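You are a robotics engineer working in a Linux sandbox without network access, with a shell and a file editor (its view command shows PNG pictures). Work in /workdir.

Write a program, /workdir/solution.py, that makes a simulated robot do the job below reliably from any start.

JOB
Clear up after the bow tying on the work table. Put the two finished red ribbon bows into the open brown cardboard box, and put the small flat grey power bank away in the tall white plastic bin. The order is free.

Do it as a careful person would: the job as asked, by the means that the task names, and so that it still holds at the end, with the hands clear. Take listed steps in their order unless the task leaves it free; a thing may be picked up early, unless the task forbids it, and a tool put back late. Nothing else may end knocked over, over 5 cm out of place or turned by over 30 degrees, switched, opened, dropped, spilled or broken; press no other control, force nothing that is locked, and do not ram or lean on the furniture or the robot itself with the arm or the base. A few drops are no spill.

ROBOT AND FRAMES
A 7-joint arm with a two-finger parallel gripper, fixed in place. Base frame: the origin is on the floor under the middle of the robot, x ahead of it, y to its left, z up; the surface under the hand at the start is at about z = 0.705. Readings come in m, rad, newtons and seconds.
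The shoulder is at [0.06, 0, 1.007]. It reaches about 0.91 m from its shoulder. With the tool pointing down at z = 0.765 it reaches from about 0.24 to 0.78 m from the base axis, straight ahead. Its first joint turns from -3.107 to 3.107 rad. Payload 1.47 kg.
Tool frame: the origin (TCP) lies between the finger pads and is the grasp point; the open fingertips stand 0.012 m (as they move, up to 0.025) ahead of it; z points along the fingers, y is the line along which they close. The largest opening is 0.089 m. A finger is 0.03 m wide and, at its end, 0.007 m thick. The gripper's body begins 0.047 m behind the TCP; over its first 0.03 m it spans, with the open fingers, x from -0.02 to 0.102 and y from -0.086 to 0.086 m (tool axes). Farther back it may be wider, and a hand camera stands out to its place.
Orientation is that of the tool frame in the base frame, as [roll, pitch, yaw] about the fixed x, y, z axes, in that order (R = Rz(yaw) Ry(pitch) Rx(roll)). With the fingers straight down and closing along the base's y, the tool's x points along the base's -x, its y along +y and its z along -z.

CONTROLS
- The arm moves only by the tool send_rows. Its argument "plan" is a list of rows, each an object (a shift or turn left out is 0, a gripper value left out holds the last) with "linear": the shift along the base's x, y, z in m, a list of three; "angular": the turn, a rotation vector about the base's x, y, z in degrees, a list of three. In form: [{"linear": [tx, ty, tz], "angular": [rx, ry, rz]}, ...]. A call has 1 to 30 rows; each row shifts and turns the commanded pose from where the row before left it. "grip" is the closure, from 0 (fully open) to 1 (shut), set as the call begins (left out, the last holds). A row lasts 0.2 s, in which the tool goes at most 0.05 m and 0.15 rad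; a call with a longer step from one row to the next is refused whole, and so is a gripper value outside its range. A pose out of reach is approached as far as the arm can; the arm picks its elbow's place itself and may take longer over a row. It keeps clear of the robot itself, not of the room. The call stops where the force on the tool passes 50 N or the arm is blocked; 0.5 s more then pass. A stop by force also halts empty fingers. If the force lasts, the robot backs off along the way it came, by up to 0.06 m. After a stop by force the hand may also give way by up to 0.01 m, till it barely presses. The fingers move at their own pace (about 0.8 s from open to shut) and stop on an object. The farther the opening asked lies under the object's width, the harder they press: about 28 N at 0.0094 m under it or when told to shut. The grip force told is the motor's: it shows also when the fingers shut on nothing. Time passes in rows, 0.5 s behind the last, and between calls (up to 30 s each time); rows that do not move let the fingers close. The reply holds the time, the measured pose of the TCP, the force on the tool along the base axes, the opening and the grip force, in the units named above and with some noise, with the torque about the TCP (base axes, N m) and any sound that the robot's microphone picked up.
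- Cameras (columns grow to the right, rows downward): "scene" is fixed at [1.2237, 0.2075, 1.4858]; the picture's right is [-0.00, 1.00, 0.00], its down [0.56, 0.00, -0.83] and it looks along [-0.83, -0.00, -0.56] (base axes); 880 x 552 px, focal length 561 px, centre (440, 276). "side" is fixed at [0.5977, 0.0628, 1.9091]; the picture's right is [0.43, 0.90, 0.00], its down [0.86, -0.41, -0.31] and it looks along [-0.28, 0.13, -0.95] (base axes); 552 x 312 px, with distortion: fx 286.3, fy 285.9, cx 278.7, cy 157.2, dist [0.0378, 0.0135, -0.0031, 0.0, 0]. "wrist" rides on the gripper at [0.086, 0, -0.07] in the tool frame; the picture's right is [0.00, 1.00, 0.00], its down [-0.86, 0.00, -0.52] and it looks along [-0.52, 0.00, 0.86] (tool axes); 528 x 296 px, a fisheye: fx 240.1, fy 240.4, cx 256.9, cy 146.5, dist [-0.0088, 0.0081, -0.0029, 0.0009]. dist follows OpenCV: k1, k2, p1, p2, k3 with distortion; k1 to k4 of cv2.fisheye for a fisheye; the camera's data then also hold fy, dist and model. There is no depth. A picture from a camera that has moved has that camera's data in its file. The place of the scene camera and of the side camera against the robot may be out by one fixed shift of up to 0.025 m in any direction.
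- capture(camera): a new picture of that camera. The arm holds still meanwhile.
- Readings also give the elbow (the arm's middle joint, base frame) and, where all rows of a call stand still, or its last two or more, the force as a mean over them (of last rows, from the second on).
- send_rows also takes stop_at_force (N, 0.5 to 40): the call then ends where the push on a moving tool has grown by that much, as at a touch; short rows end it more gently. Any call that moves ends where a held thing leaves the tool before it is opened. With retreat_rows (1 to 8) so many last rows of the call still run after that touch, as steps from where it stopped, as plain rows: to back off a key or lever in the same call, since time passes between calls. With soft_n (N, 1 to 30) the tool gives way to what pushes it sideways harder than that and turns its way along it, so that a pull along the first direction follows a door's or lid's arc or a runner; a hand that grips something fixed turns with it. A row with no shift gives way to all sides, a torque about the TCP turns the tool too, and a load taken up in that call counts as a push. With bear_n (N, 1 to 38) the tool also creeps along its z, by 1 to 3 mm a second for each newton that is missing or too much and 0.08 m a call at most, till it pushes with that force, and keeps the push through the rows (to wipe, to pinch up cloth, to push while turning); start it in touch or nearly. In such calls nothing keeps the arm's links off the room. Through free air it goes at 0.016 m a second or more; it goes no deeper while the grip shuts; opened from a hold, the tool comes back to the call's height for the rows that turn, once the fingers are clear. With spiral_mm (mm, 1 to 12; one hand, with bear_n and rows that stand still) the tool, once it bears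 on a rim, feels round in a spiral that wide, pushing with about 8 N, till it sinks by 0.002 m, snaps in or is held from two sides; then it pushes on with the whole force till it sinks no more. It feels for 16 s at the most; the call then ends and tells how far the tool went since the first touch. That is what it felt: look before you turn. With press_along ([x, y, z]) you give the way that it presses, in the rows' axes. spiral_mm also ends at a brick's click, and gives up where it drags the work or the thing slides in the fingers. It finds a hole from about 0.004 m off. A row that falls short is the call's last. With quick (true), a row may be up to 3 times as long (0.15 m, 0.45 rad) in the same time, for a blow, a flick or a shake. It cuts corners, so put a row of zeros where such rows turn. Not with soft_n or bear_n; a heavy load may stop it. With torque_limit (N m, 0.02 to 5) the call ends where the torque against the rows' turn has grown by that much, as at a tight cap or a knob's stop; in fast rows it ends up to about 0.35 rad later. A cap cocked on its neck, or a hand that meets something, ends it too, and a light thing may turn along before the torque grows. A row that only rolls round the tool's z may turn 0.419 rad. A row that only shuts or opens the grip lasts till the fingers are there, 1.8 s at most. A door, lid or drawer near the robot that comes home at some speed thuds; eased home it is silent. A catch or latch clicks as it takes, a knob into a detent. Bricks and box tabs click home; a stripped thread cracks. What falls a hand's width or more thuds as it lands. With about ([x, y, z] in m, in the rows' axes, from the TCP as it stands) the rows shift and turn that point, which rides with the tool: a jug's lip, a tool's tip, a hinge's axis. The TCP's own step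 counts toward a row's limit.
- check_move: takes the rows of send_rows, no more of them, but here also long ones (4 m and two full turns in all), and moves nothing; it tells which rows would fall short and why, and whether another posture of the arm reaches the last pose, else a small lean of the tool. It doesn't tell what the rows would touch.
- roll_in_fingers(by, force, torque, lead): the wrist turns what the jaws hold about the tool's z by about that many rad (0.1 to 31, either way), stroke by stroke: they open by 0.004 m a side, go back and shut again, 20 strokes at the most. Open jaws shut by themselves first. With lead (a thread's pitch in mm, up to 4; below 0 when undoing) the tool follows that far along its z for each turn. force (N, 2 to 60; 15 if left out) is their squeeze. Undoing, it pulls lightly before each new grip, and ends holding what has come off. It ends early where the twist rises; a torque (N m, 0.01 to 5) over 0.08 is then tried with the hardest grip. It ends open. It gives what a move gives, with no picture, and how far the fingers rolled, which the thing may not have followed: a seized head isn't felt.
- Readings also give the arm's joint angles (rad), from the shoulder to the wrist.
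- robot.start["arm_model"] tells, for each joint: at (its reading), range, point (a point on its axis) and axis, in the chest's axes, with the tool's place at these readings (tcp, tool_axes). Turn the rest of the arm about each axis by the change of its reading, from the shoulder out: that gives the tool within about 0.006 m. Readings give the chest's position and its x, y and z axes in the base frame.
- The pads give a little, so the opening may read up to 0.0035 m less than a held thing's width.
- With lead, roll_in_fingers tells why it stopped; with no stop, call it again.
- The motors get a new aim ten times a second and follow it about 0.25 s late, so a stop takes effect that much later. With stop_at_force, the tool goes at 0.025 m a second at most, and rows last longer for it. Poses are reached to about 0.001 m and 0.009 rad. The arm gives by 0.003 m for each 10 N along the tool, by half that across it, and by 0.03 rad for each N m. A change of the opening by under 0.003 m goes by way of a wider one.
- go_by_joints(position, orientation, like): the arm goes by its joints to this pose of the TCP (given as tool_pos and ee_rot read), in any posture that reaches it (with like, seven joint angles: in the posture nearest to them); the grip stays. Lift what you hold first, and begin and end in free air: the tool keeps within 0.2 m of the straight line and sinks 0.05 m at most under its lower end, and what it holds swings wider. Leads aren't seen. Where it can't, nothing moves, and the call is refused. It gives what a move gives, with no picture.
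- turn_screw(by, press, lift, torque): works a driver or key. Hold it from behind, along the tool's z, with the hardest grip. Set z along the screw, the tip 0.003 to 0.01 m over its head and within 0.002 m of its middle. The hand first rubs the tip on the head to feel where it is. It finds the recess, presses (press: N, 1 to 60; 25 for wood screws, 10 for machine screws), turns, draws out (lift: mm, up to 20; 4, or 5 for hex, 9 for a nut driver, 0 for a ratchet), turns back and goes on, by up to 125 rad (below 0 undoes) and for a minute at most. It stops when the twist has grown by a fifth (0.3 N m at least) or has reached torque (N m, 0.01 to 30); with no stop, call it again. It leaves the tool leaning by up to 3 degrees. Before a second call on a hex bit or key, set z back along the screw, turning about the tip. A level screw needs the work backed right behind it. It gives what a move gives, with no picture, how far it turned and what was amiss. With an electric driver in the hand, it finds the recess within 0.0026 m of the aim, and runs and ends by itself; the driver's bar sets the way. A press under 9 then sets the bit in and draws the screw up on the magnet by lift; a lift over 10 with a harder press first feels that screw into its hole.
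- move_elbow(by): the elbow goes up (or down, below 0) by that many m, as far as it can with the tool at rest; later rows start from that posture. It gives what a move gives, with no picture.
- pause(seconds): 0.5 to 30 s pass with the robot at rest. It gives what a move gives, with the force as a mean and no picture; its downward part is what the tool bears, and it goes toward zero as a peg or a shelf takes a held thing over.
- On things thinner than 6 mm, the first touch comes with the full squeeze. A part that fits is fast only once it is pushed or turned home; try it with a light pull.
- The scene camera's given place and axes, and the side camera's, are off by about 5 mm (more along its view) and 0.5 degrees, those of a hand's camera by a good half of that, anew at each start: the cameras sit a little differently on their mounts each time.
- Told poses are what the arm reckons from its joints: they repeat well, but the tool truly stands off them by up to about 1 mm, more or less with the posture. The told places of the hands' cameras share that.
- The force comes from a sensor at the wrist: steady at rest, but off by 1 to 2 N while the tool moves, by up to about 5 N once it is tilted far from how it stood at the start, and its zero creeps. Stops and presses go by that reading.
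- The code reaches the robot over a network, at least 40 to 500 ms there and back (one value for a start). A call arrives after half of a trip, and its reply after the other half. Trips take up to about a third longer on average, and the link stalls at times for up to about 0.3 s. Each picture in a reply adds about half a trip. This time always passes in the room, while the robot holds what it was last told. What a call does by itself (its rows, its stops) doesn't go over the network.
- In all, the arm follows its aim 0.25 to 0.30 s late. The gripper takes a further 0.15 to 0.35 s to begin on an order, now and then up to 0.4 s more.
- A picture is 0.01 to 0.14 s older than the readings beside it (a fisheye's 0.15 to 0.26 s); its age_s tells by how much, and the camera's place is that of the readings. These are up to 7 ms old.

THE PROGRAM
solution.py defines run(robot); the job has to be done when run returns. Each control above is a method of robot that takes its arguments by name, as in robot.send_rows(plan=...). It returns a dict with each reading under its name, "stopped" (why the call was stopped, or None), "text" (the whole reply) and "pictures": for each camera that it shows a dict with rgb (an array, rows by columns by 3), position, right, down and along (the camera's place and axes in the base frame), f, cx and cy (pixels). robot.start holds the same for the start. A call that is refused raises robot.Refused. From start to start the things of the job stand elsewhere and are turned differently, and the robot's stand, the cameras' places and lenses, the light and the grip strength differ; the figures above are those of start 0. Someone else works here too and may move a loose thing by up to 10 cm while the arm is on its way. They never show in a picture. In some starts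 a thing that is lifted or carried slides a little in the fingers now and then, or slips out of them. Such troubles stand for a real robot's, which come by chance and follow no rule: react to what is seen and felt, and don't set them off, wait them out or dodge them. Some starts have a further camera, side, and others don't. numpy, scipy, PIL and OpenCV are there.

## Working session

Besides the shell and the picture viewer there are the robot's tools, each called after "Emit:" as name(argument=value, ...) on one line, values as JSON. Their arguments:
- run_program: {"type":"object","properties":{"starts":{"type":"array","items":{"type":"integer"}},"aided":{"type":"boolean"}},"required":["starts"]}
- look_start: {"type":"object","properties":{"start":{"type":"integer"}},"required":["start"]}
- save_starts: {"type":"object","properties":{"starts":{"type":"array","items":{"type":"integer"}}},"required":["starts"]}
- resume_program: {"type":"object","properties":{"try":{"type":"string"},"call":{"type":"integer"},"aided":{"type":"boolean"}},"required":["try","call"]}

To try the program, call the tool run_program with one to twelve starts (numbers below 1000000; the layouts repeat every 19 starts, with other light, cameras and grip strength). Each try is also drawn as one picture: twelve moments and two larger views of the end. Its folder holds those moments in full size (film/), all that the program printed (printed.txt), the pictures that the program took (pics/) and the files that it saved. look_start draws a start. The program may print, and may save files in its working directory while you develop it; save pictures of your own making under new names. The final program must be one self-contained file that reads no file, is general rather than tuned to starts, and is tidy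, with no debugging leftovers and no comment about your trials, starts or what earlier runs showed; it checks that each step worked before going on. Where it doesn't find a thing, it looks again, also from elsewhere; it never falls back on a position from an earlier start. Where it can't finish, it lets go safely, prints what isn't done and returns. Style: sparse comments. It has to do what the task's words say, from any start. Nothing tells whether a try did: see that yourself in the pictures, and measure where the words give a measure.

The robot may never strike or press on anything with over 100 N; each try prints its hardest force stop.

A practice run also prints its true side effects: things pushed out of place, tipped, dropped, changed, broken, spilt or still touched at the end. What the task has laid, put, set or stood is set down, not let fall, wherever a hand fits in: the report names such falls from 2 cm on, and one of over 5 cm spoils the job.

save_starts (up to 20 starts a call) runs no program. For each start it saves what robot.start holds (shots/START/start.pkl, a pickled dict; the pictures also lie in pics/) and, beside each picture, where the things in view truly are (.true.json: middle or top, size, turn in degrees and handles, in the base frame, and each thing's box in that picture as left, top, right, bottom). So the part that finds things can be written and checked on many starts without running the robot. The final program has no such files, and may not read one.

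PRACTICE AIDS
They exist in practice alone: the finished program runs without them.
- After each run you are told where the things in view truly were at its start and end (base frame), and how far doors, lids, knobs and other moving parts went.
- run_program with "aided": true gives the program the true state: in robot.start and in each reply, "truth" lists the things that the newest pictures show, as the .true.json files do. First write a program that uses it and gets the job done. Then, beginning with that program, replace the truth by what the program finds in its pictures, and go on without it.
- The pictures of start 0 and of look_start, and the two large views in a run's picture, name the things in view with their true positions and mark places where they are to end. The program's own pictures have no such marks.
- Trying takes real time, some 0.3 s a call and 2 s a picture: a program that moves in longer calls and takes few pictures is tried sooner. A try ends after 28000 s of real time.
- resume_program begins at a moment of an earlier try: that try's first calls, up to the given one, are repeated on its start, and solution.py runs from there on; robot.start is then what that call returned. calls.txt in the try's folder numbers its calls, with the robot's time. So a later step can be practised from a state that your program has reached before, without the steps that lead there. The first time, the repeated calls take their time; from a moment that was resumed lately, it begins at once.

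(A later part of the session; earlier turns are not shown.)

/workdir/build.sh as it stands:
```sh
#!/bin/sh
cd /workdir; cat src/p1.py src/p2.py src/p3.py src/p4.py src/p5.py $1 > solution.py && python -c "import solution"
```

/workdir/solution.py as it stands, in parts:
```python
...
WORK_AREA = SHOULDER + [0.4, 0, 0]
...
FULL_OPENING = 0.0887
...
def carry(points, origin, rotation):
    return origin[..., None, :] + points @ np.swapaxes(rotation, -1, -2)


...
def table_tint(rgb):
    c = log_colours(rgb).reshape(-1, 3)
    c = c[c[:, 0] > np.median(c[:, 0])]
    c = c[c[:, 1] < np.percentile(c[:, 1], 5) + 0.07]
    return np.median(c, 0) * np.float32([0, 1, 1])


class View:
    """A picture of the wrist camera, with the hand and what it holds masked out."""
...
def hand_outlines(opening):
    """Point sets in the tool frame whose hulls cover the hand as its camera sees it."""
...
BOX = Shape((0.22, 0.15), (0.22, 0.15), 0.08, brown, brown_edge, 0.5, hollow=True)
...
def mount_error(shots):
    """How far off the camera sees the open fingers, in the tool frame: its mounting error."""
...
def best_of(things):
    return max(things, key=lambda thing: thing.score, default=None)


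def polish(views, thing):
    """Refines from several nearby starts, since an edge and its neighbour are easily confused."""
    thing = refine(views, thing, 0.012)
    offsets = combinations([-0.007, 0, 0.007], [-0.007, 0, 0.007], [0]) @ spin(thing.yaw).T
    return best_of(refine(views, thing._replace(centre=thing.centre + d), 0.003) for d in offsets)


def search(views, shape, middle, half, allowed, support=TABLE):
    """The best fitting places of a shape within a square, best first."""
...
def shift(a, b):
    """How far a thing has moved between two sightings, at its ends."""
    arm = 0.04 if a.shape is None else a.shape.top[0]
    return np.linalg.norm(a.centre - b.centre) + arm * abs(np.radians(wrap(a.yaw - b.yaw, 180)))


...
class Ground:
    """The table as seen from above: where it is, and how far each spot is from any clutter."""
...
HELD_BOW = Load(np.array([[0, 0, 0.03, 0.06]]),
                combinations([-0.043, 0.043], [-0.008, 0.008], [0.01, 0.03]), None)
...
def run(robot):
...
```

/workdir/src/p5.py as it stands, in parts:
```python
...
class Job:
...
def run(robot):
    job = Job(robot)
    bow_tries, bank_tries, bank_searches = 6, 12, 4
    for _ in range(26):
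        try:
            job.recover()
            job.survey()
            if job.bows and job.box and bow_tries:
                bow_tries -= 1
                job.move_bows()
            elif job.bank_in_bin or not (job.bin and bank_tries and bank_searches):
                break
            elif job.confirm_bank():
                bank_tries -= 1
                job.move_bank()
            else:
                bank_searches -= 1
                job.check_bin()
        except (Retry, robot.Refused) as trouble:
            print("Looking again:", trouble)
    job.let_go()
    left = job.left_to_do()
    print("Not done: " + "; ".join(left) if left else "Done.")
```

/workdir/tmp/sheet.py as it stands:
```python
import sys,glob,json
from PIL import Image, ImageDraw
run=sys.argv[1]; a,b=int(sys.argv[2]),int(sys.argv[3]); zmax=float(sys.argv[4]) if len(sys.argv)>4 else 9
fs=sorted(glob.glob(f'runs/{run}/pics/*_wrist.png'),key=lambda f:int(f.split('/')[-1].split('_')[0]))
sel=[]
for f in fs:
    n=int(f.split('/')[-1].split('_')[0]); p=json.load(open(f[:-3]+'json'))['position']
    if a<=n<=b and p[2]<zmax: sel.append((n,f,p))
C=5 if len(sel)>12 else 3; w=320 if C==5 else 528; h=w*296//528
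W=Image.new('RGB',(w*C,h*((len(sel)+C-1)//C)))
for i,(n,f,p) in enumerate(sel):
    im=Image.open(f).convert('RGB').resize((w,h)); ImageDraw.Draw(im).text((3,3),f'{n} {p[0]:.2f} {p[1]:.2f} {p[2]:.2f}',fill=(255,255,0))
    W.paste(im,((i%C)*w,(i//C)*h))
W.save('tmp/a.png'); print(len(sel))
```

View /workdir/tmp/a.png

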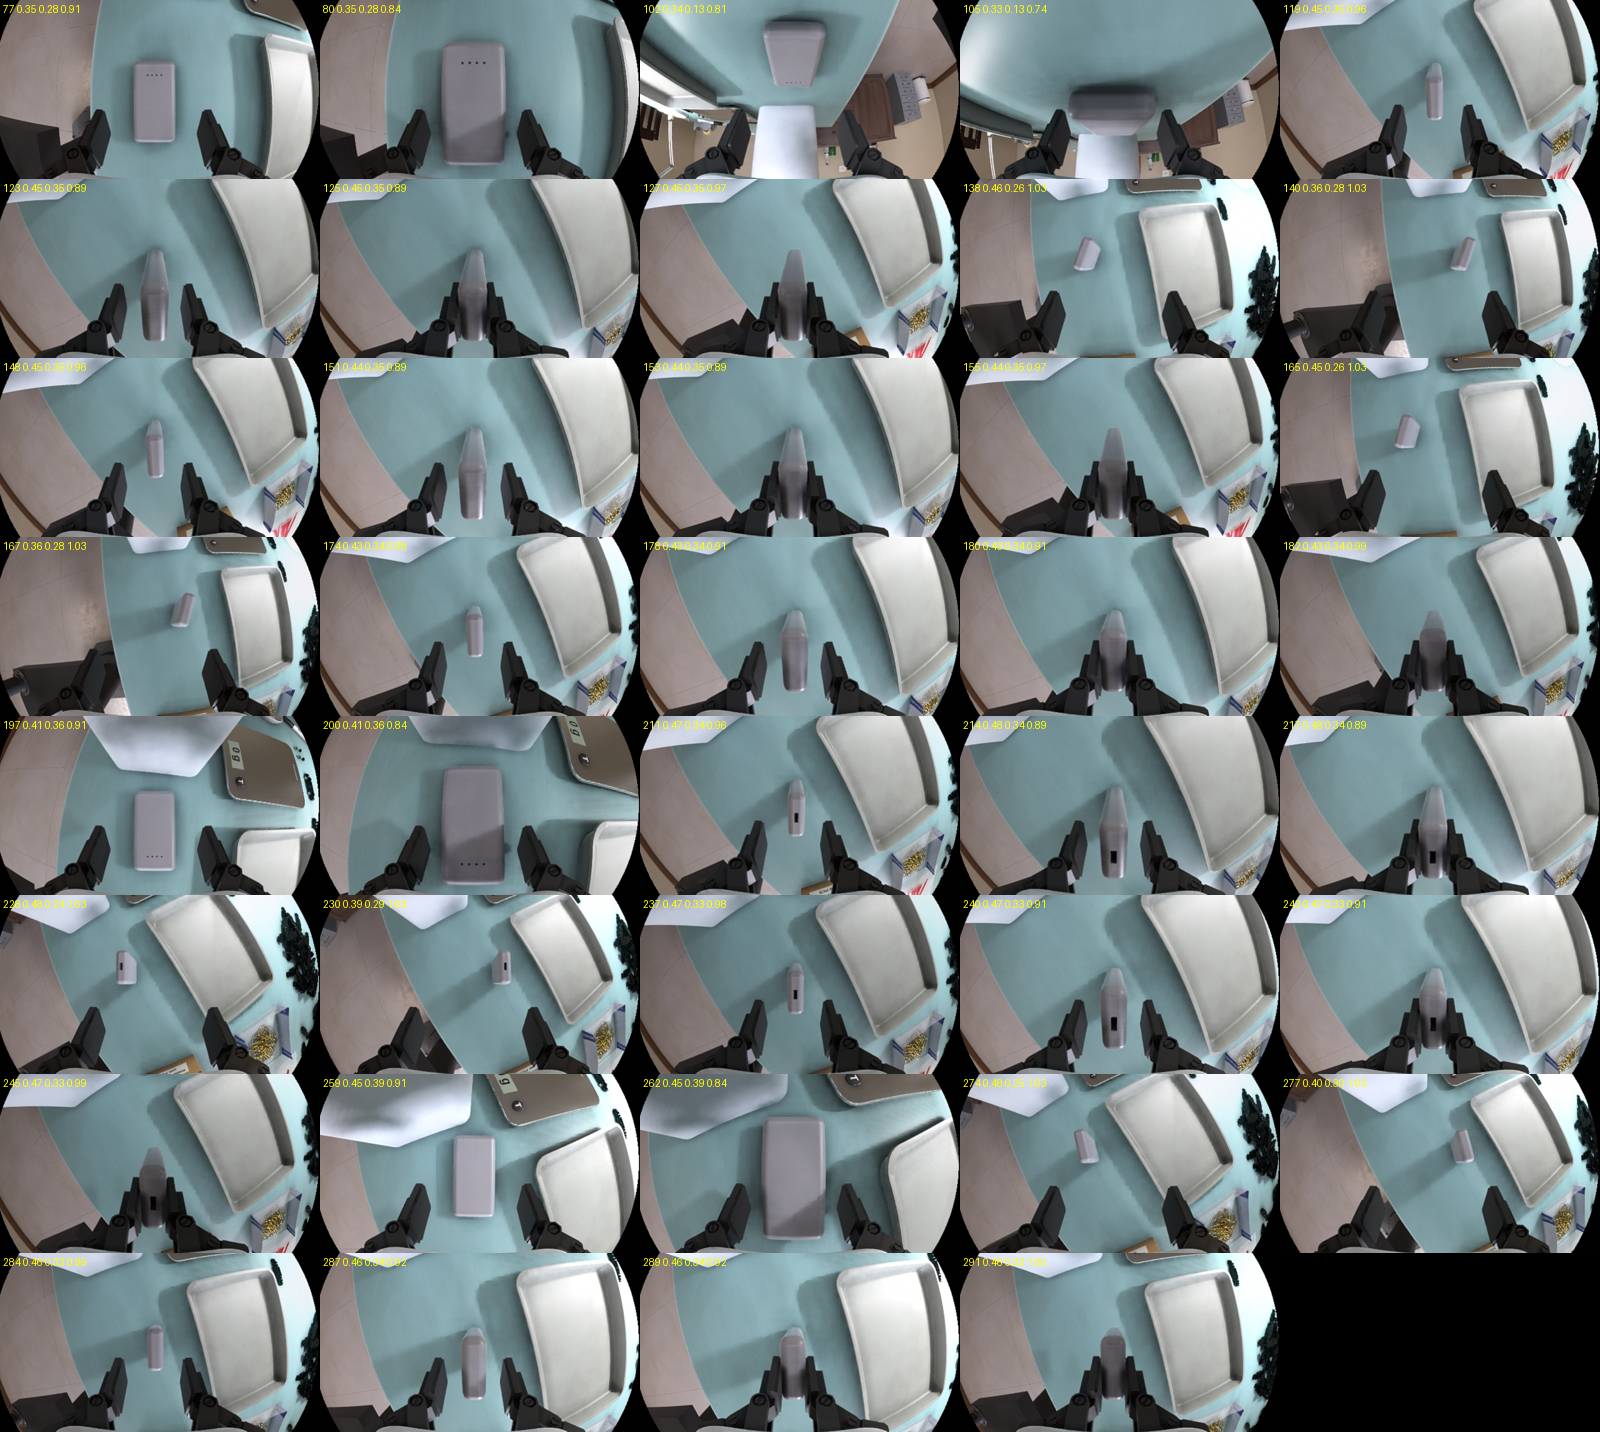

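```bash
cd /workdir && python tmp/sheet.py 039_start215 60 330 1.4; sed -n '58,280p' runs/039_start215/calls.txt | awk '{printf "%s:%s%s ",$1,$2,substr($4,1,1)}' | fold -w 200
```

```text
29
58:131.4s 59:131.8c 60:133.6s 61:136.8s 62:137.9s 63:138.3c 64:140.4s 65:143.9s 66:144.3c 67:146.2s 68:149.2s 69:152.2s 70:154.2s 71:158.5s 72:160.2g 73:160.6c 74:164.7s 75:165.1c 76:171.2s 77:174.7s 
78:175.1c 79:177.3s 80:183.4s 81:184.5s 82:184.9c 83:187.1s 84:190.6s 85:191.0c 86:193.1s 87:195.8s 88:202.3s 89:204.6s 90:208.8s 91:210.5s 92:213.4s 93:215.5s 94:221.6s 95:222.7s 96:223.1c 97:225.2s 
98:228.7s 99:229.1c 100:231.1s 101:231.4c 102:234.2s 103:234.6c 104:237.9s 105:240.1s 106:244.3s 107:245.9g 108:246.3c 109:250.5s 110:250.9c 111:257.4s 112:260.9s 113:261.3c 114:263.6s 115:268.1s 116:
269.2s 117:269.5c 118:271.6s 119:275.1s 120:275.5c 121:277.4s 122:280.1s 123:285.5s 124:287.8s 125:291.9s 126:293.7s 127:296.6s 128:298.8s 129:304.3s 130:305.4s 131:305.7c 132:307.9s 133:311.4s 134:31
1.7c 135:313.9s 136:314.2c 137:317.1s 138:317.5c 139:323.7s 140:324.1c 141:329.3s 142:329.6c 143:336.7s 144:340.4s 145:342.7s 146:346.7s 147:348.2s 148:355.1s 149:357.0s 150:359.0s 151:360.9s 152:361.
2c 153:362.6s 154:366.9s 155:367.2c 156:371.3s 157:371.7c 
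```

View /workdir/tmp/a.png

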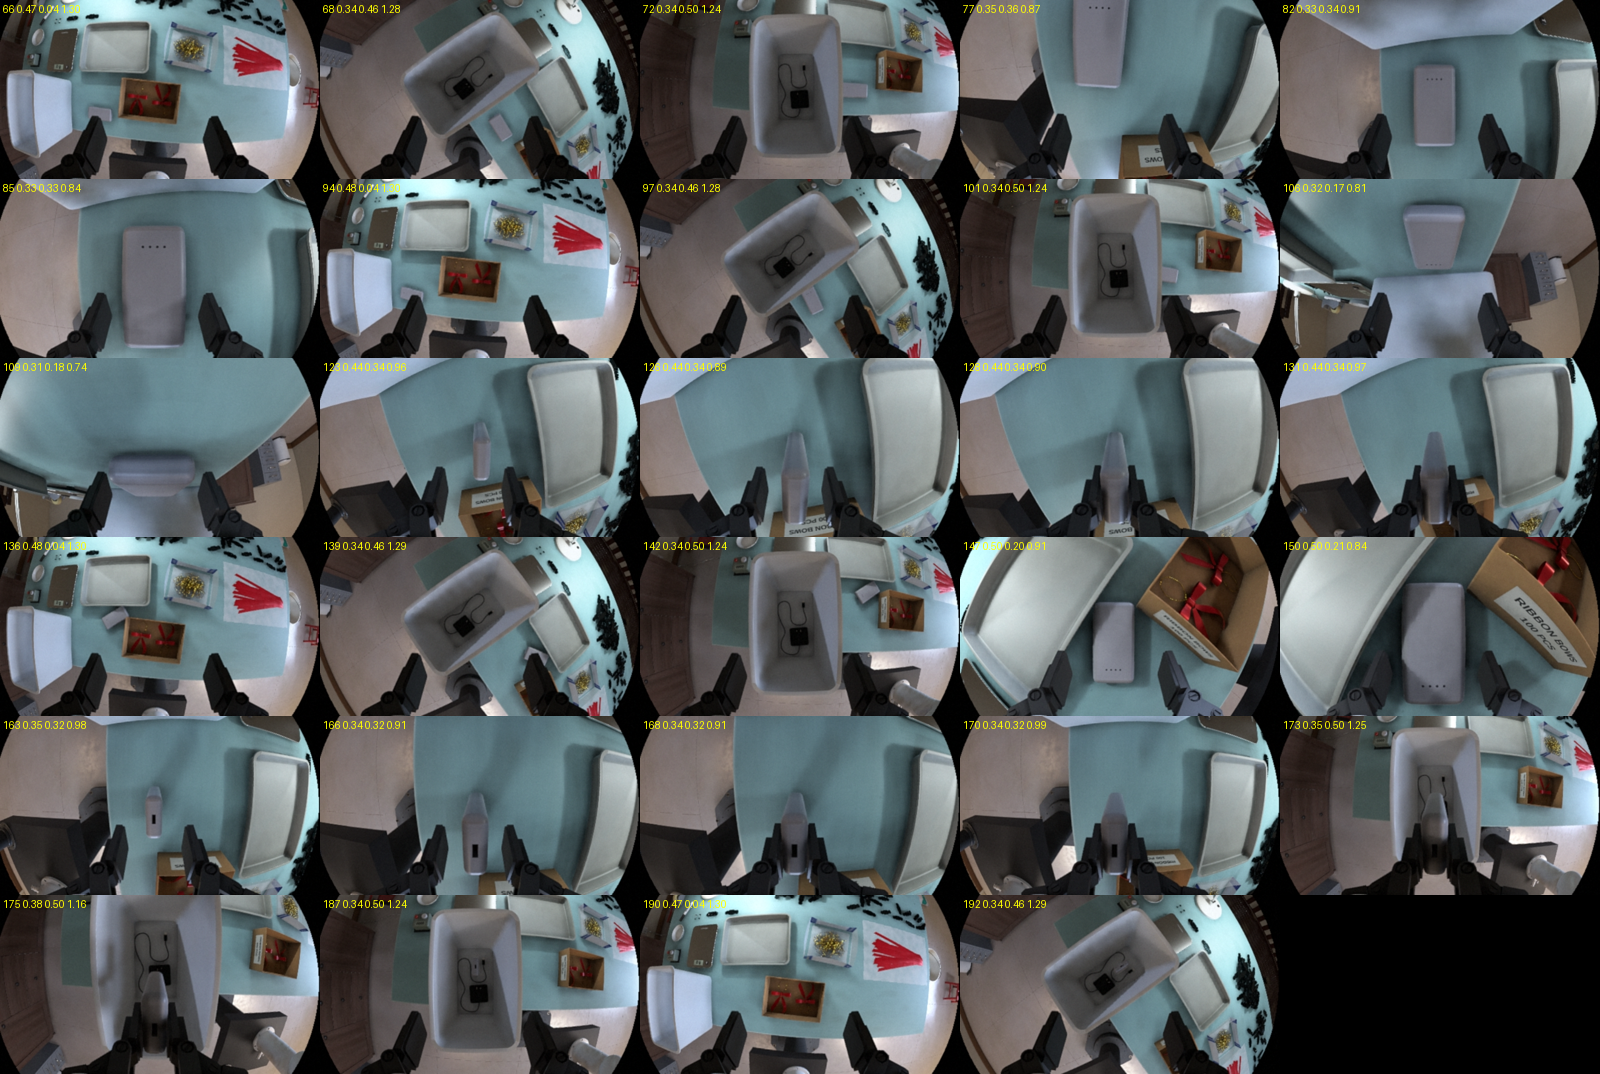

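View /workdir/runs/039_start215/film.png

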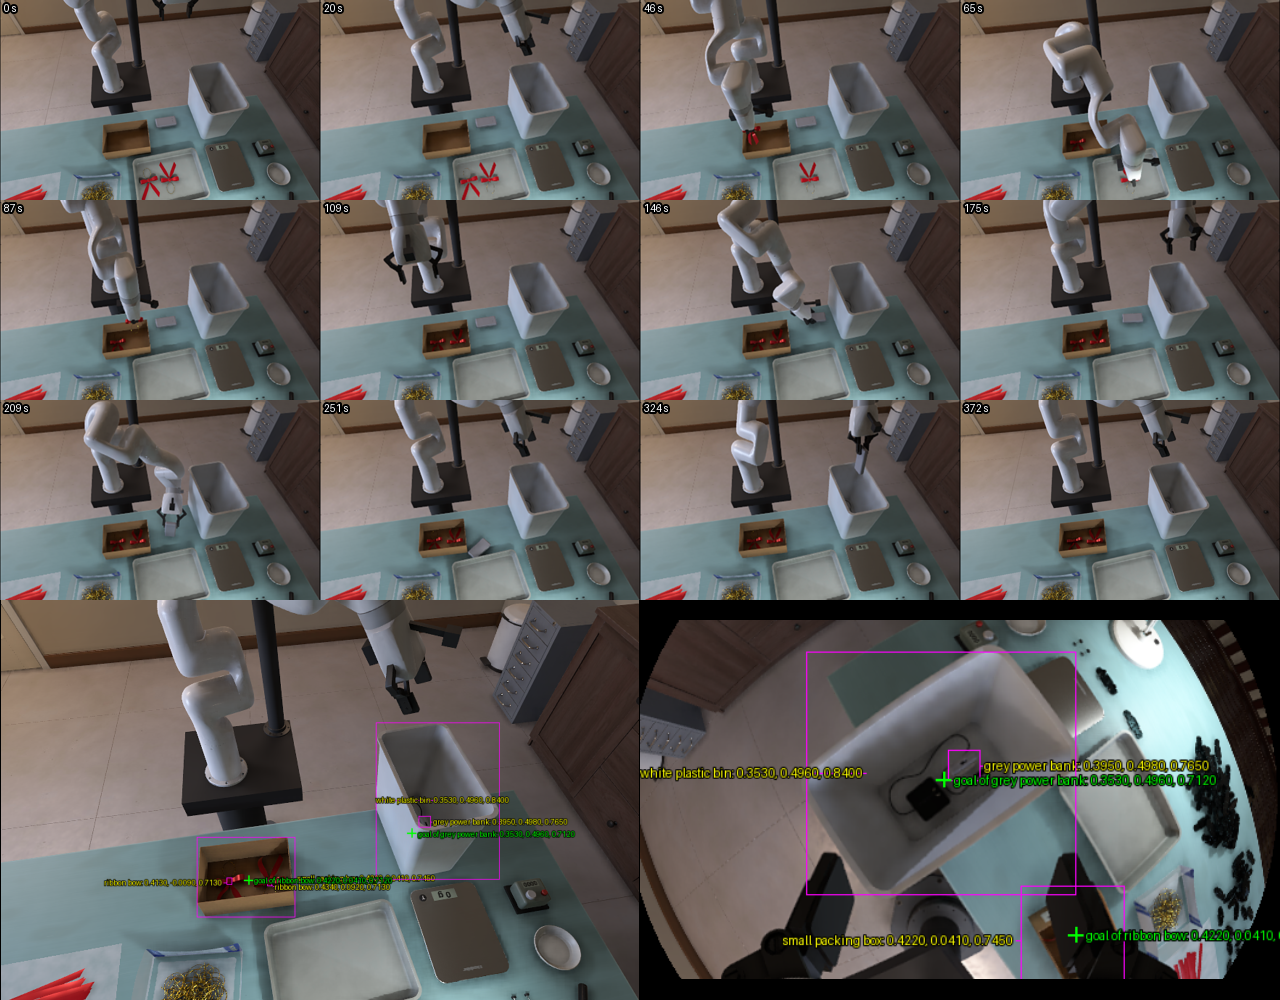

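```bash
cd /workdir && python - <<'E'
p='src/p5.py'; s=open(p).read()
a="""    bow_tries, bank_tries, bank_searches = 6, 12, 4
    for _ in range(26):
"""
b="""    bow_tries, bank_tries, bank_searches = 6, 20, 5
    for _ in range(36):
"""
assert a in s; open(p,'w').write(s.replace(a,b))
E
./build.sh && cp solution.py tmp/final_v3.py && diff tmp/final_v2.py solution.py; grep -nE 'open\(|pickle|truth|debug|start [0-9]' solution.py; awk 'length>100' solution.py | wc -l
```

```text
1407,1408c1407,1408
<     bow_tries, bank_tries, bank_searches = 6, 12, 4
<     for _ in range(26):
---
>     bow_tries, bank_tries, bank_searches = 6, 20, 5
>     for _ in range(36):
0
```

Emit:
run_program(starts=[224,225,226,227,228,229,230,231,232,233,234,235])

```text
start 224: the program ran to its end; ended at 311 s after 137 calls; force stops 0; side effects: none; picture: runs/041_start224/film.png
truly, at the start (base frame, m): ribbon bow middle [0.636, 0.137, 0.713], turned 96.0 degrees; small packing box middle [0.378, 0.02, 0.745], turned -139.0 degrees; ribbon bow middle [0.649, 0.23, 0.713], turned -94.0 degrees; grey power bank middle [0.35, 0.27, 0.715], turned 90.0 degrees; white plastic bin middle [0.353, 0.656, 0.84], turned -105.0 degrees
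truly, at the end (base frame, m): ribbon bow middle [0.404, -0.021, 0.713], turned 129.0 degrees; small packing box middle [0.378, 0.02, 0.745], turned -139.0 degrees; ribbon bow middle [0.351, 0.064, 0.714], turned -51.0 degrees; grey power bank middle [0.34, 0.617, 0.765], turned 9.0 degrees; white plastic bin middle [0.353, 0.656, 0.84], turned -105.0 degrees
truly, parts that move: kitchen scale tare button slides from 0 (shut) to 2 (open) mm: -0 at the start, -0 to -0 on the way, -0 at the end; tally counter count key slides from 0 (shut) to 5 (open) mm: -0 at the start, -0 to -0 on the way, -0 at the end; tally counter clear key slides from 0 (shut) to 5 (open) mm: -0 at the start, -0 to -0 on the way, -0 at the end
Looking again: it slipped out of the fingers
Looking again: it slipped out of the fingers
Done.

start 225: the program ran to its end; ended at 432 s after 185 calls; force stops 0; side effects: none; picture: runs/041_start225/film.png
truly, at the start (base frame, m): ribbon bow middle [0.636, 0.137, 0.713], turned 96.0 degrees; small packing box middle [0.405, -0.147, 0.745], turned 175.0 degrees; ribbon bow middle [0.649, 0.23, 0.713], turned -94.0 degrees; grey power bank middle [0.35, 0.27, 0.715], turned 90.0 degrees; white plastic bin middle [0.342, 0.574, 0.84], turned 69.0 degrees
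truly, at the end (base frame, m): ribbon bow middle [0.402, -0.093, 0.713], turned 87.0 degrees; small packing box middle [0.405, -0.147, 0.745], turned 175.0 degrees; ribbon bow middle [0.408, -0.202, 0.714], turned -93.0 degrees; grey power bank middle [0.361, 0.622, 0.765], turned 127.0 degrees; white plastic bin middle [0.342, 0.574, 0.84], turned 69.0 degrees
truly, parts that move: kitchen scale tare button slides from 0 (shut) to 2 (open) mm: -0 at the start, -0 to -0 on the way, -0 at the end; tally counter count key slides from 0 (shut) to 5 (open) mm: -0 at the start, -0 to -0 on the way, -0 at the end; tally counter clear key slides from 0 (shut) to 5 (open) mm: -0 at the start, -0 to -0 on the way, -0 at the end
Looking again: the power bank slid to the fingertips
Looking again: it slipped out of the fingers
Done.

start 226: the program ran to its end; ended at 230 s after 113 calls; force stops 0; side effects: none; picture: runs/041_start226/film.png
truly, at the start (base frame, m): ribbon bow middle [0.636, 0.087, 0.713], turned 96.0 degrees; small packing box middle [0.366, 0.006, 0.745], turned 145.0 degrees; ribbon bow middle [0.649, 0.18, 0.713], turned -94.0 degrees; grey power bank middle [0.35, 0.22, 0.715], turned 90.0 degrees; white plastic bin middle [0.327, 0.555, 0.84], turned 83.0 degrees
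truly, at the end (base frame, m): small packing box middle [0.366, 0.006, 0.745], turned 145.0 degrees; ribbon bow middle [0.401, 0.045, 0.714], turned -123.0 degrees; grey power bank middle [0.333, 0.597, 0.765], turned -97.0 degrees; white plastic bin middle [0.327, 0.555, 0.84], turned 83.0 degrees
truly, parts that move: kitchen scale tare button slides from 0 (shut) to 2 (open) mm: -0 at the start, -0 to -0 on the way, -0 at the end; tally counter count key slides from 0 (shut) to 5 (open) mm: -0 at the start, -0 to -0 on the way, -0 at the end; tally counter clear key slides from 0 (shut) to 5 (open) mm: -0 at the start, -0 to -0 on the way, -0 at the end
Done.

start 227: the program ran to its end; ended at 250 s after 120 calls; force stops 0; side effects: none; picture: runs/041_start227/film.png
truly, at the start (base frame, m): ribbon bow middle [0.636, 0.087, 0.713], turned 96.0 degrees; small packing box middle [0.434, -0.112, 0.745], turned -64.0 degrees; ribbon bow middle [0.649, 0.18, 0.713], turned -94.0 degrees; grey power bank middle [0.35, 0.22, 0.715], turned 90.0 degrees; white plastic bin middle [0.409, 0.62, 0.84], turned 91.0 degrees
truly, at the end (base frame, m): ribbon bow middle [0.386, -0.127, 0.713], turned 29.0 degrees; small packing box middle [0.434, -0.112, 0.745], turned -64.0 degrees; ribbon bow middle [0.48, -0.096, 0.714], turned -152.0 degrees; grey power bank middle [0.407, 0.655, 0.765], turned 21.0 degrees; white plastic bin middle [0.409, 0.62, 0.84], turned 91.0 degrees
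truly, parts that move: kitchen scale tare button slides from 0 (shut) to 2 (open) mm: -0 at the start, -0 to -0 on the way, -0 at the end; tally counter count key slides from 0 (shut) to 5 (open) mm: -0 at the start, -0 to -0 on the way, -0 at the end
Looking again: a thing is not as it was
Done.

start 228: the program ran to its end; ended at 318 s after 150 calls; force stops 0; side effects: none; picture: runs/041_start228/film.png
truly, at the start (base frame, m): ribbon bow middle [0.686, 0.137, 0.713], turned 96.0 degrees; small packing box middle [0.464, -0.073, 0.745], turned -163.0 degrees; ribbon bow middle [0.699, 0.23, 0.713], turned -94.0 degrees; grey power bank middle [0.4, 0.27, 0.715], turned 90.0 degrees; white plastic bin middle [0.369, 0.523, 0.84], turned 87.0 degrees
truly, at the end (base frame, m): ribbon bow middle [0.476, -0.127, 0.714], turned 110.0 degrees; small packing box middle [0.464, -0.073, 0.745], turned -163.0 degrees; ribbon bow middle [0.457, -0.021, 0.714], turned -72.0 degrees; grey power bank middle [0.371, 0.562, 0.765], turned 99.0 degrees; white plastic bin middle [0.369, 0.523, 0.84], turned 87.0 degrees
truly, parts that move: kitchen scale tare button slides from 0 (shut) to 2 (open) mm: -0 at the start, -0 to -0 on the way, -0 at the end; tally counter count key slides from 0 (shut) to 5 (open) mm: -0 at the start, -0 to -0 on the way, -0 at the end; tally counter clear key slides from 0 (shut) to 5 (open) mm: -0 at the start, -0 to -0 on the way, -0 at the end
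Looking again: it slipped out of the fingers
Looking again: the power bank slid to the fingertips
Done.

start 229: the program ran to its end; ended at 226 s after 108 calls; force stops 0; side effects: none; picture: runs/041_start229/film.png
truly, at the start (base frame, m): ribbon bow middle [0.636, 0.137, 0.713], turned 96.0 degrees; small packing box middle [0.386, 0.009, 0.745], turned -13.0 degrees; grey power bank middle [0.35, 0.27, 0.715], turned 90.0 degrees; white plastic bin middle [0.33, 0.698, 0.84], turned -81.0 degrees
truly, at the end (base frame, m): ribbon bow middle [0.367, -0.04, 0.713], turned 79.0 degrees; small packing box middle [0.386, 0.009, 0.745], turned -13.0 degrees; grey power bank middle [0.338, 0.652, 0.765], turned -153.0 degrees; white plastic bin middle [0.33, 0.698, 0.84], turned -81.0 degrees
truly, parts that move: kitchen scale tare button slides from 0 (shut) to 2 (open) mm: -0 at the start, -0 to -0 on the way, -0 at the end; tally counter count key slides from 0 (shut) to 5 (open) mm: -0 at the start, -0 to -0 on the way, -0 at the end; tally counter clear key slides from 0 (shut) to 5 (open) mm: -0 at the start, -0 to -0 on the way, -0 at the end
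Done.

start 230: the program ran to its end; ended at 479 s after 209 calls; force stops 0; side effects: none; picture: runs/041_start230/film.png
truly, at the start (base frame, m): ribbon bow middle [0.636, 0.137, 0.713], turned 96.0 degrees; small packing box middle [0.363, -0.078, 0.745], turned -158.0 degrees; ribbon bow middle [0.649, 0.23, 0.713], turned -94.0 degrees; grey power bank middle [0.35, 0.27, 0.715], turned 90.0 degrees; white plastic bin middle [0.356, 0.617, 0.84], turned -60.0 degrees
truly, at the end (base frame, m): ribbon bow middle [0.637, 0.143, 0.713], turned 82.0 degrees; small packing box middle [0.363, -0.078, 0.745], turned -158.0 degrees; ribbon bow middle [0.65, 0.237, 0.713], turned -96.0 degrees; grey power bank middle [0.368, 0.584, 0.765], turned -5.0 degrees; white plastic bin middle [0.356, 0.617, 0.84], turned -60.0 degrees
truly, parts that move: kitchen scale tare button slides from 0 (shut) to 2 (open) mm: -0 at the start, -0 to -0 on the way, -0 at the end; tally counter count key slides from 0 (shut) to 5 (open) mm: -0 at the start, -0 to -0 on the way, -0 at the end; tally counter clear key slides from 0 (shut) to 5 (open) mm: -0 at the start, -0 to -0 on the way, -0 at the end
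Looking again: a thing is not as it was
Looking again: a thing is not as it was
Looking again: a thing is not as it was
Looking again: a thing is not as it was
Looking again: a thing is not as it was
Looking again: a thing is not as it was
Not done: the bows are not both in the box

start 231: the program ran to its end; ended at 261 s after 101 calls; force stops 0; side effects: none; picture: runs/041_start231/film.png
truly, at the start (base frame, m): ribbon bow middle [0.586, 0.137, 0.713], turned 96.0 degrees; small packing box middle [0.381, -0.11, 0.745], turned 39.0 degrees; ribbon bow middle [0.599, 0.23, 0.713], turned -94.0 degrees; grey power bank middle [0.3, 0.27, 0.715], turned 90.0 degrees; white plastic bin middle [0.29, 0.663, 0.84], turned 94.0 degrees
truly, at the end (base frame, m): ribbon bow middle [0.353, -0.06, 0.713], turned -48.0 degrees; small packing box middle [0.381, -0.11, 0.745], turned 39.0 degrees; ribbon bow middle [0.408, -0.152, 0.714], turned 131.0 degrees; grey power bank middle [0.288, 0.7, 0.765], turned 23.0 degrees; white plastic bin middle [0.29, 0.663, 0.84], turned 94.0 degrees
truly, parts that move: kitchen scale tare button slides from 0 (shut) to 2 (open) mm: -0 at the start, -0 to -0 on the way, -0 at the end; tally counter count key slides from 0 (shut) to 5 (open) mm: -0 at the start, -0 to -0 on the way, -0 at the end; tally counter clear key slides from 0 (shut) to 5 (open) mm: -0 at the start, -0 to -0 on the way, -0 at the end
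Done.

start 232: the program ran to its end; ended at 215 s after 99 calls; force stops 0; side effects: none; picture: runs/041_start232/film.png
truly, at the start (base frame, m): ribbon bow middle [0.586, 0.187, 0.713], turned 96.0 degrees; small packing box middle [0.394, -0.021, 0.745], turned 150.0 degrees; grey power bank middle [0.3, 0.32, 0.715], turned 90.0 degrees; white plastic bin middle [0.298, 0.637, 0.84], turned -97.0 degrees
truly, at the end (base frame, m): ribbon bow middle [0.367, -0.059, 0.714], turned 62.0 degrees; small packing box middle [0.394, -0.021, 0.745], turned 150.0 degrees; ribbon bow middle [0.427, 0.02, 0.714], turned -120.0 degrees; grey power bank middle [0.298, 0.6, 0.765], turned 32.0 degrees; white plastic bin middle [0.298, 0.637, 0.84], turned -97.0 degrees
truly, parts that move: kitchen scale tare button slides from 0 (shut) to 2 (open) mm: -0 at the start, -0 to -0 on the way, -0 at the end; tally counter count key slides from 0 (shut) to 5 (open) mm: -0 at the start, -0 to -0 on the way, -0 at the end; tally counter clear key slides from 0 (shut) to 5 (open) mm: -0 at the start, -0 to -0 on the way, -0 at the end
Done.

start 233: the program ran to its end; ended at 210 s after 101 calls; force stops 0; side effects: none; picture: runs/041_start233/film.png
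truly, at the start (base frame, m): ribbon bow middle [0.636, 0.187, 0.713], turned 96.0 degrees; small packing box middle [0.325, -0.005, 0.745], turned -168.0 degrees; ribbon bow middle [0.65, 0.28, 0.713], turned -94.0 degrees; grey power bank middle [0.35, 0.32, 0.715], turned 90.0 degrees; white plastic bin middle [0.37, 0.57, 0.84], turned 90.0 degrees
truly, at the end (base frame, m): ribbon bow middle [0.307, 0.042, 0.713], turned 103.0 degrees; small packing box middle [0.325, -0.005, 0.745], turned -168.0 degrees; ribbon bow middle [0.346, -0.054, 0.714], turned -76.0 degrees; grey power bank middle [0.37, 0.605, 0.765], turned -164.0 degrees; white plastic bin middle [0.37, 0.57, 0.84], turned 90.0 degrees
truly, parts that move: kitchen scale tare button slides from 0 (shut) to 2 (open) mm: -0 at the start, -0 to -0 on the way, -0 at the end; tally counter count key slides from 0 (shut) to 5 (open) mm: -0 at the start, -0 to -0 on the way, -0 at the end; tally counter clear key slides from 0 (shut) to 5 (open) mm: -0 at the start, -0 to -0 on the way, -0 at the end
Done.

start 234: the program ran to its end; ended at 286 s after 134 calls; force stops 0; side effects: none; picture: runs/041_start234/film.png
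truly, at the start (base frame, m): ribbon bow middle [0.636, 0.137, 0.713], turned 96.0 degrees; small packing box middle [0.432, 0.057, 0.745], turned 179.0 degrees; ribbon bow middle [0.65, 0.23, 0.713], turned -94.0 degrees; grey power bank middle [0.35, 0.27, 0.715], turned 90.0 degrees; white plastic bin middle [0.353, 0.496, 0.84], turned 3.0 degrees
truly, at the end (base frame, m): ribbon bow middle [0.425, 0.109, 0.713], turned 91.0 degrees; small packing box middle [0.432, 0.057, 0.745], turned 179.0 degrees; ribbon bow middle [0.44, 0.002, 0.714], turned -88.0 degrees; grey power bank middle [0.394, 0.501, 0.765], turned 24.0 degrees; white plastic bin middle [0.353, 0.496, 0.84], turned 3.0 degrees
truly, parts that move: kitchen scale tare button slides from 0 (shut) to 2 (open) mm: -0 at the start, -0 to -0 on the way, -0 at the end; tally counter count key slides from 0 (shut) to 5 (open) mm: -0 at the start, -0 to -0 on the way, -0 at the end; tally counter clear key slides from 0 (shut) to 5 (open) mm: -0 at the start, -0 to -0 on the way, -0 at the end
Looking again: it slipped out of the fingers
Done.

start 235: the program ran to its end; ended at 274 s after 131 calls; force stops 0; side effects: none; picture: runs/041_start235/film.png
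truly, at the start (base frame, m): ribbon bow middle [0.586, 0.137, 0.713], turned 96.0 degrees; small packing box middle [0.388, -0.093, 0.745], turned 135.0 degrees; ribbon bow middle [0.599, 0.23, 0.713], turned -94.0 degrees; grey power bank middle [0.3, 0.27, 0.715], turned 90.0 degrees; white plastic bin middle [0.32, 0.52, 0.84], turned 90.0 degrees
truly, at the end (base frame, m): small packing box middle [0.388, -0.093, 0.745], turned 135.0 degrees; ribbon bow middle [0.355, -0.132, 0.714], turned -134.0 degrees; grey power bank middle [0.319, 0.557, 0.765], turned -158.0 degrees; white plastic bin middle [0.32, 0.52, 0.84], turned 90.0 degrees
truly, parts that move: kitchen scale tare button slides from 0 (shut) to 2 (open) mm: -0 at the start, -0 to -0 on the way, -0 at the end; tally counter count key slides from 0 (shut) to 5 (open) mm: -0 at the start, -0 to -0 on the way, -0 at the end; tally counter clear key slides from 0 (shut) to 5 (open) mm: -0 at the start, -0 to -0 on the way, -0 at the end
Looking again: it slipped out of the fingers
Done.
```

```bash
cd /workdir && python tmp/sheet.py 041_start230 0 62 1.4; sed -n '1,50p' runs/041_start230/calls.txt | awk '{printf "%s:%s%s ",$1,$2,substr($4,1,1)}' | fold -w 200; cat runs/041_start230/pics/$(ls runs/041_start230/pics | grep wrist.json | sed -n 3p)
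```

```text
11
1:0.9s 2:7.7s 3:8.6s 4:8.8c 5:12.8s 6:13.0c 7:18.3s 8:22.9s 9:23.9s 10:24.1c 11:26.2s 12:29.6s 13:29.8c 14:31.9s 15:33.7s 16:35.3s 17:37.0s 18:39.6s 19:44.3s 20:44.5c 21:49.6s 22:52.8s 23:54.3s 24:57.
1s 25:58.9s 26:63.2s 27:63.5c 28:67.4s 29:67.6c 30:73.5s 31:78.3s 32:79.3s 33:79.5c 34:81.7s 35:85.0s 36:85.2c 37:87.4s 38:89.2s 39:90.7s 40:92.3s 41:94.9s 42:98.8s 43:99.0c 44:103.5s 45:106.7s 46:108
.2s 47:111.0s 48:112.8s 49:117.5s 50:117.7c {"position": [0.3451, 0.4559, 1.2825], "right": [0.8483, -0.5296, -0.0005], "down": [-0.5296, -0.8483, 0.0064], "along": [-0.0038, -0.0052, -1.0], "f": 240.1, "cx": 256.9, "cy": 146.5, "fy": 240.4, "dist": [-0.0088, 0.0081, -0.0029, 0.0009], "model": "fisheye", "age_s": 0.177}
```

View /workdir/tmp/a.png

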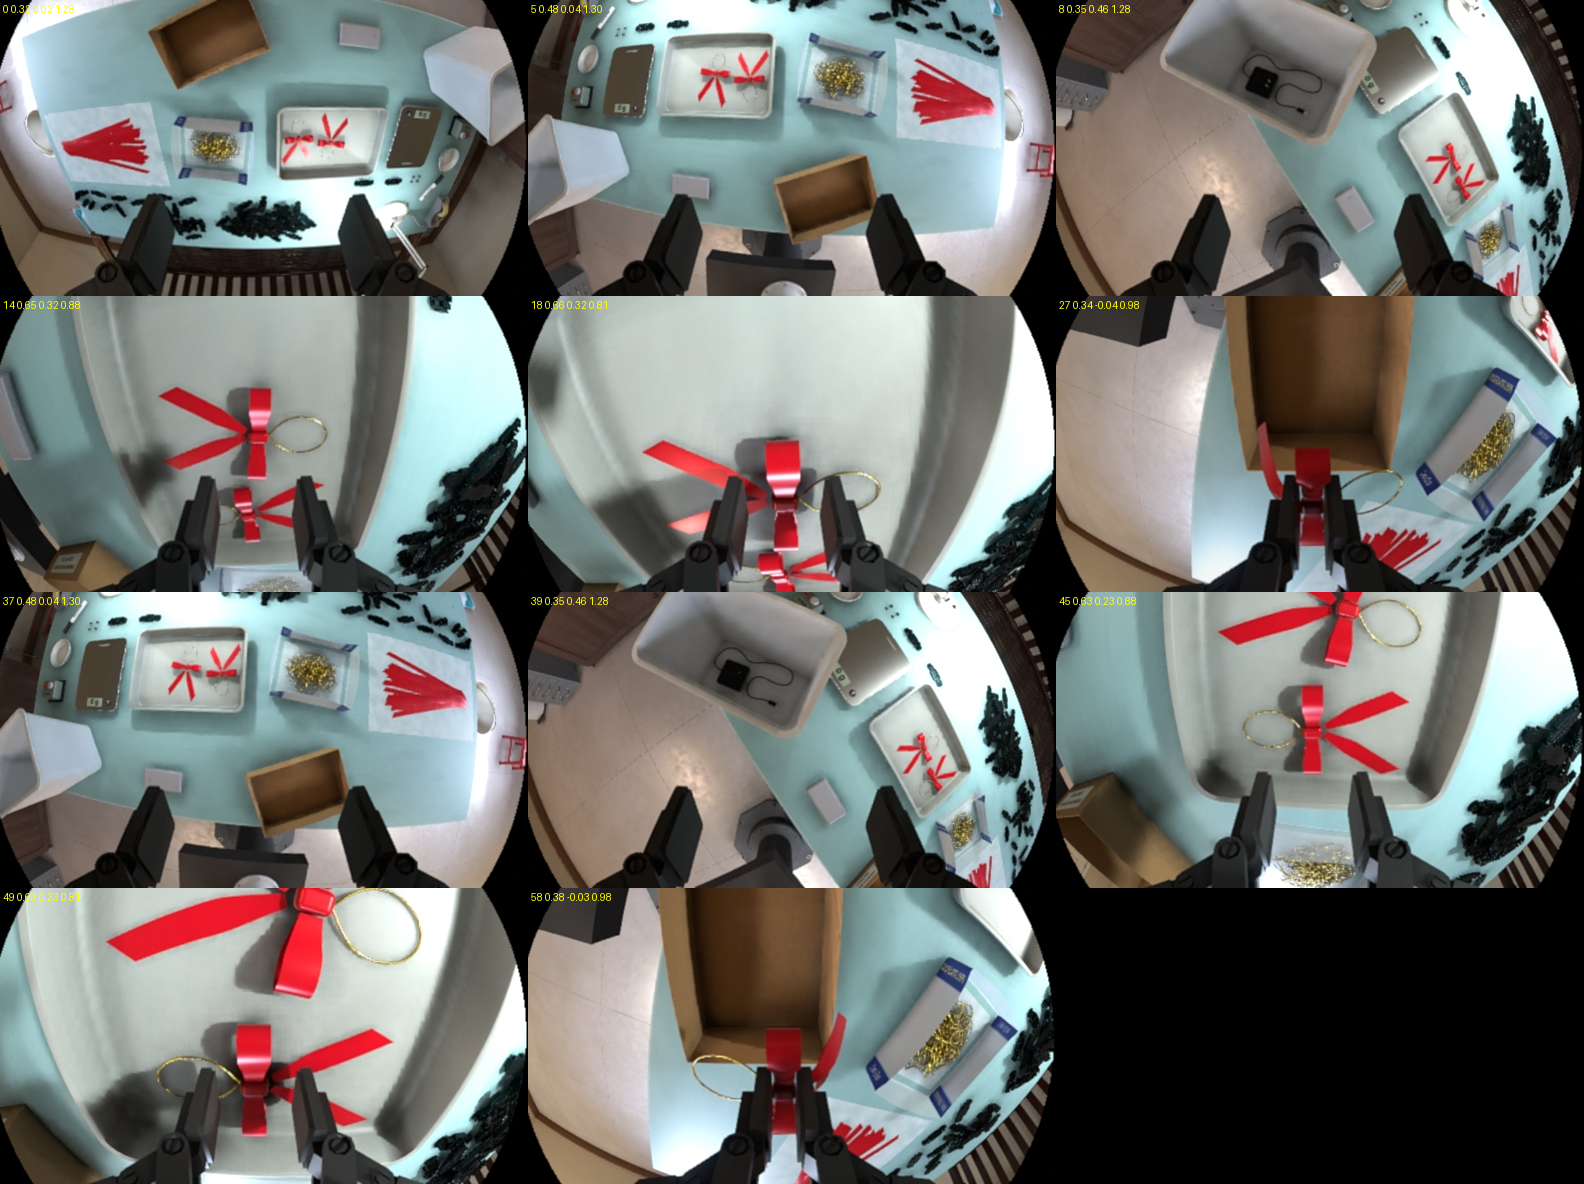

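```bash
cd /workdir && cat > tmp/t30.py <<'E'
import sys,glob,json,re
sys.path.insert(0,'/workdir')
import numpy as np
from PIL import Image
from multiprocessing import Pool
from solution import *
CAM=np.array([[0,1,0],[-0.857,0,-0.515],[-0.515,0,0.857]]).T
def load(f):
    c=json.load(open(f[:-3]+'json')); c['rgb']=np.array(Image.open(f).convert('RGB'))
    A=np.array([c['right'],c['down'],c['along']]).T@CAM.T
    return c,np.array(c['position'])-A@[0.086,0,-0.07],A
def files(run): return sorted(glob.glob(f'{run}/pics/*_wrist.png'),key=lambda f:int(f.split('/')[-1].split('_')[0]))
def setup(run):
    fs=files(run); S=[load(f) for f in fs]
    tint=table_tint(S[1][0]['rgb'])
    mount=mount_error([(View(c,tint,[]),p,A) for c,p,A in (S[1],S[0])])
    def view(k,width,held=None):
        c,p,A=S[k]; c=dict(c); c['position']=np.array(c['position'])-A@mount
        h=hand_outlines(width)+([held] if held is not None else [])
        return View(c,tint,[carry(x,p,A) for x in h])
    return fs,S,view
def one(run):
    fs,S,view=setup(run)
    views=[view(1,FULL_OPENING),view(2,FULL_OPENING)]; g=Ground(views)
    box=best_of(search(views,BOX,WORK_AREA,0.95,g.on_table)); out=f'{run[5:]} far{box.score:.2f}'
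    n=0
    for k,(c,p,A) in enumerate(S):
        if abs(p[2]-0.909)<0.006 and A[2,2]<-0.99 and np.linalg.norm(p[:2]-box.centre[:2])<0.15 and n<3:
            s=polish([view(k,0.014,HELD_BOW.corners)],box); n+=1
            out+=f' | {fs[k].split("/")[-1][:3]} a{(box.centre-p)@A[:,0]:+.2f} s{s.score:.2f} d{shift(box,s)*1000:.0f}'
    return out
if __name__=='__main__':
    runs=[r for a in sys.argv[1:] for r in sorted(glob.glob(f'runs/{a}_*'))]
    with Pool(4) as P:
        for o in P.imap(one,runs): print(o)
E
nproc; time python tmp/t30.py 036 039 041
```

```text
2
036_start200 far0.73 | 025 a+0.03 s0.65 d14 | 050 a-0.07 s0.82 d16
036_start201 far0.82 | 024 a+0.05 s0.65 d14 | 048 a-0.06 s0.85 d9
036_start202 far0.80 | 025 a+0.05 s0.50 d9 | 050 a-0.05 s0.72 d9
036_start203 far0.90 | 024 a+0.05 s0.61 d11 | 049 a-0.06 s0.86 d6
036_start204 far0.69 | 030 a+0.05 s0.70 d8 | 054 a-0.05 s0.68 d11
036_start205 far0.80 | 025 a+0.05 s0.77 d6 | 049 a-0.05 s0.79 d3
036_start206 far0.88 | 025 a+0.05 s0.68 d13 | 049 a-0.07 s0.84 d12
036_start207 far0.86 | 026 a+0.05 s0.74 d7 | 051 a-0.04 s0.79 d7
036_start208 far0.88 | 025 a+0.05 s0.57 d6 | 050 a-0.06 s0.87 d5
036_start209 far0.87 | 025 a+0.05 s0.70 d11 | 050 a-0.06 s0.81 d4
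036_start210 far0.90 | 026 a+0.06 s0.66 d6 | 051 a-0.04 s0.90 d10
036_start211 far0.87 | 024 a+0.05 s0.76 d5 | 048 a-0.05 s0.77 d6
039_start212 far0.84 | 027 a-0.05 s0.77 d9 | 053 a+0.05 s0.58 d5
039_start213 far0.87 | 028 a+0.04 s0.82 d8 | 053 a-0.06 s0.86 d4
039_start214 far0.81 | 027 a+0.05 s0.75 d10 | 053 a-0.04 s0.81 d6
039_start215 far0.86 | 027 a+0.05 s0.79 d6 | 053 a-0.05 s0.81 d3
039_start216 far0.87 | 026 a+0.05 s0.57 d14 | 051 a-0.06 s0.70 d9
039_start217 far0.84 | 026 a-0.05 s0.85 d6 | 052 a+0.05 s0.46 d5
039_start218 far0.85 | 026 a+0.05 s0.63 d6 | 051 a-0.06 s0.91 d4
039_start219 far0.63 | 027 a+0.05 s0.70 d18 | 053 a-0.07 s0.70 d14
039_start220 far0.82 | 028 a+0.05 s0.53 d7 | 054 a-0.05 s0.75 d6
039_start221 far0.85 | 027 a+0.05 s0.57 d5 | 053 a-0.05 s0.81 d7
039_start222 far0.90 | 026 a+0.05 s0.68 d10 | 051 a-0.06 s0.83 d9
039_start223 far0.67 | 029 a+0.05 s0.70 d9 | 055 a-0.04 s0.68 d9
041_start224 far0.88 | 028 a+0.05 s0.62 d6 | 054 a-0.05 s0.79 d13
041_start225 far0.88 | 028 a+0.05 s0.73 d4 | 058 a-0.05 s0.83 d6
041_start226 far0.85 | 026 a+0.05 s0.70 d6 | 051 a-0.05 s0.77 d5
041_start227 far0.90 | 026 a+0.05 s0.52 d8 | 051 a-0.06 s0.92 d6
041_start228 far0.88 | 027 a+0.05 s0.59 d8 | 052 a-0.05 s0.83 d3
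041_start229 far0.85 | 026 a+0.05 s0.74 d3 | 052 a-0.05 s0.87 d8
041_start230 far0.85 | 027 a+0.05 s0.84 d6 | 058 a+0.05 s0.71 d8 | 087 a+0.05 s0.70 d9
041_start231 far0.79 | 029 a-0.05 s0.76 d9 | 057 a+0.06 s0.58 d11
041_start232 far0.86 | 027 a+0.05 s0.61 d5 | 053 a-0.05 s0.82 d5
041_start233 far0.84 | 028 a+0.05 s0.67 d8 | 053 a-0.05 s0.86 d8
041_start234 far0.87 | 027 a+0.05 s0.30 d12 | 052 a-0.04 s0.43 d8
041_start235 far0.88 | 026 a+0.05 s0.62 d9 | 051 a-0.06 s0.81 d9
real	0m16.436s
user	0m31.151s
sys	0m0.775s
```

```bash
cd /workdir && cat > tmp/short2.py <<'E'

_mb2 = Job.move_bows; _n2=[0]
def _lim2(self):
    _n2[0]+=1
    if _n2[0]>2: raise SystemExit
    return _mb2(self)
Job.move_bows=_lim2
def _stop(self): raise SystemExit
Job.move_bank=_stop
_r3=run
def run(robot):
    _n2[0]=0
    try: _r3(robot)
    except SystemExit: pass
E
cat tmp/debug.py tmp/short2.py > tmp/dbg3.py; ./build.sh tmp/dbg3.py
```

```text
(no output)
```

Emit:
run_program(starts=[230], aided=true)

```text
start 230: the program ran to its end; ended at 122 s after 52 calls; force stops 0; side effects: none; picture: runs/042_start230/film.png
truly, at the start (base frame, m): ribbon bow middle [0.636, 0.137, 0.713], turned 96.0 degrees; small packing box middle [0.363, -0.078, 0.745], turned -158.0 degrees; ribbon bow middle [0.649, 0.23, 0.713], turned -94.0 degrees; grey power bank middle [0.35, 0.27, 0.715], turned 90.0 degrees; white plastic bin middle [0.356, 0.617, 0.84], turned -60.0 degrees
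truly, at the end (base frame, m): ribbon bow middle [0.636, 0.14, 0.713], turned 94.0 degrees; small packing box middle [0.363, -0.078, 0.745], turned -158.0 degrees; ribbon bow middle [0.648, 0.232, 0.713], turned -96.0 degrees; grey power bank middle [0.35, 0.27, 0.715], turned 90.0 degrees; white plastic bin middle [0.356, 0.617, 0.84], turned -60.0 degrees
truly, parts that move: kitchen scale tare button slides from 0 (shut) to 2 (open) mm: -0 at the start, -0 to -0 on the way, -0 at the end
Looking again: a thing is not as it was
Looking again: a thing is not as it was
```

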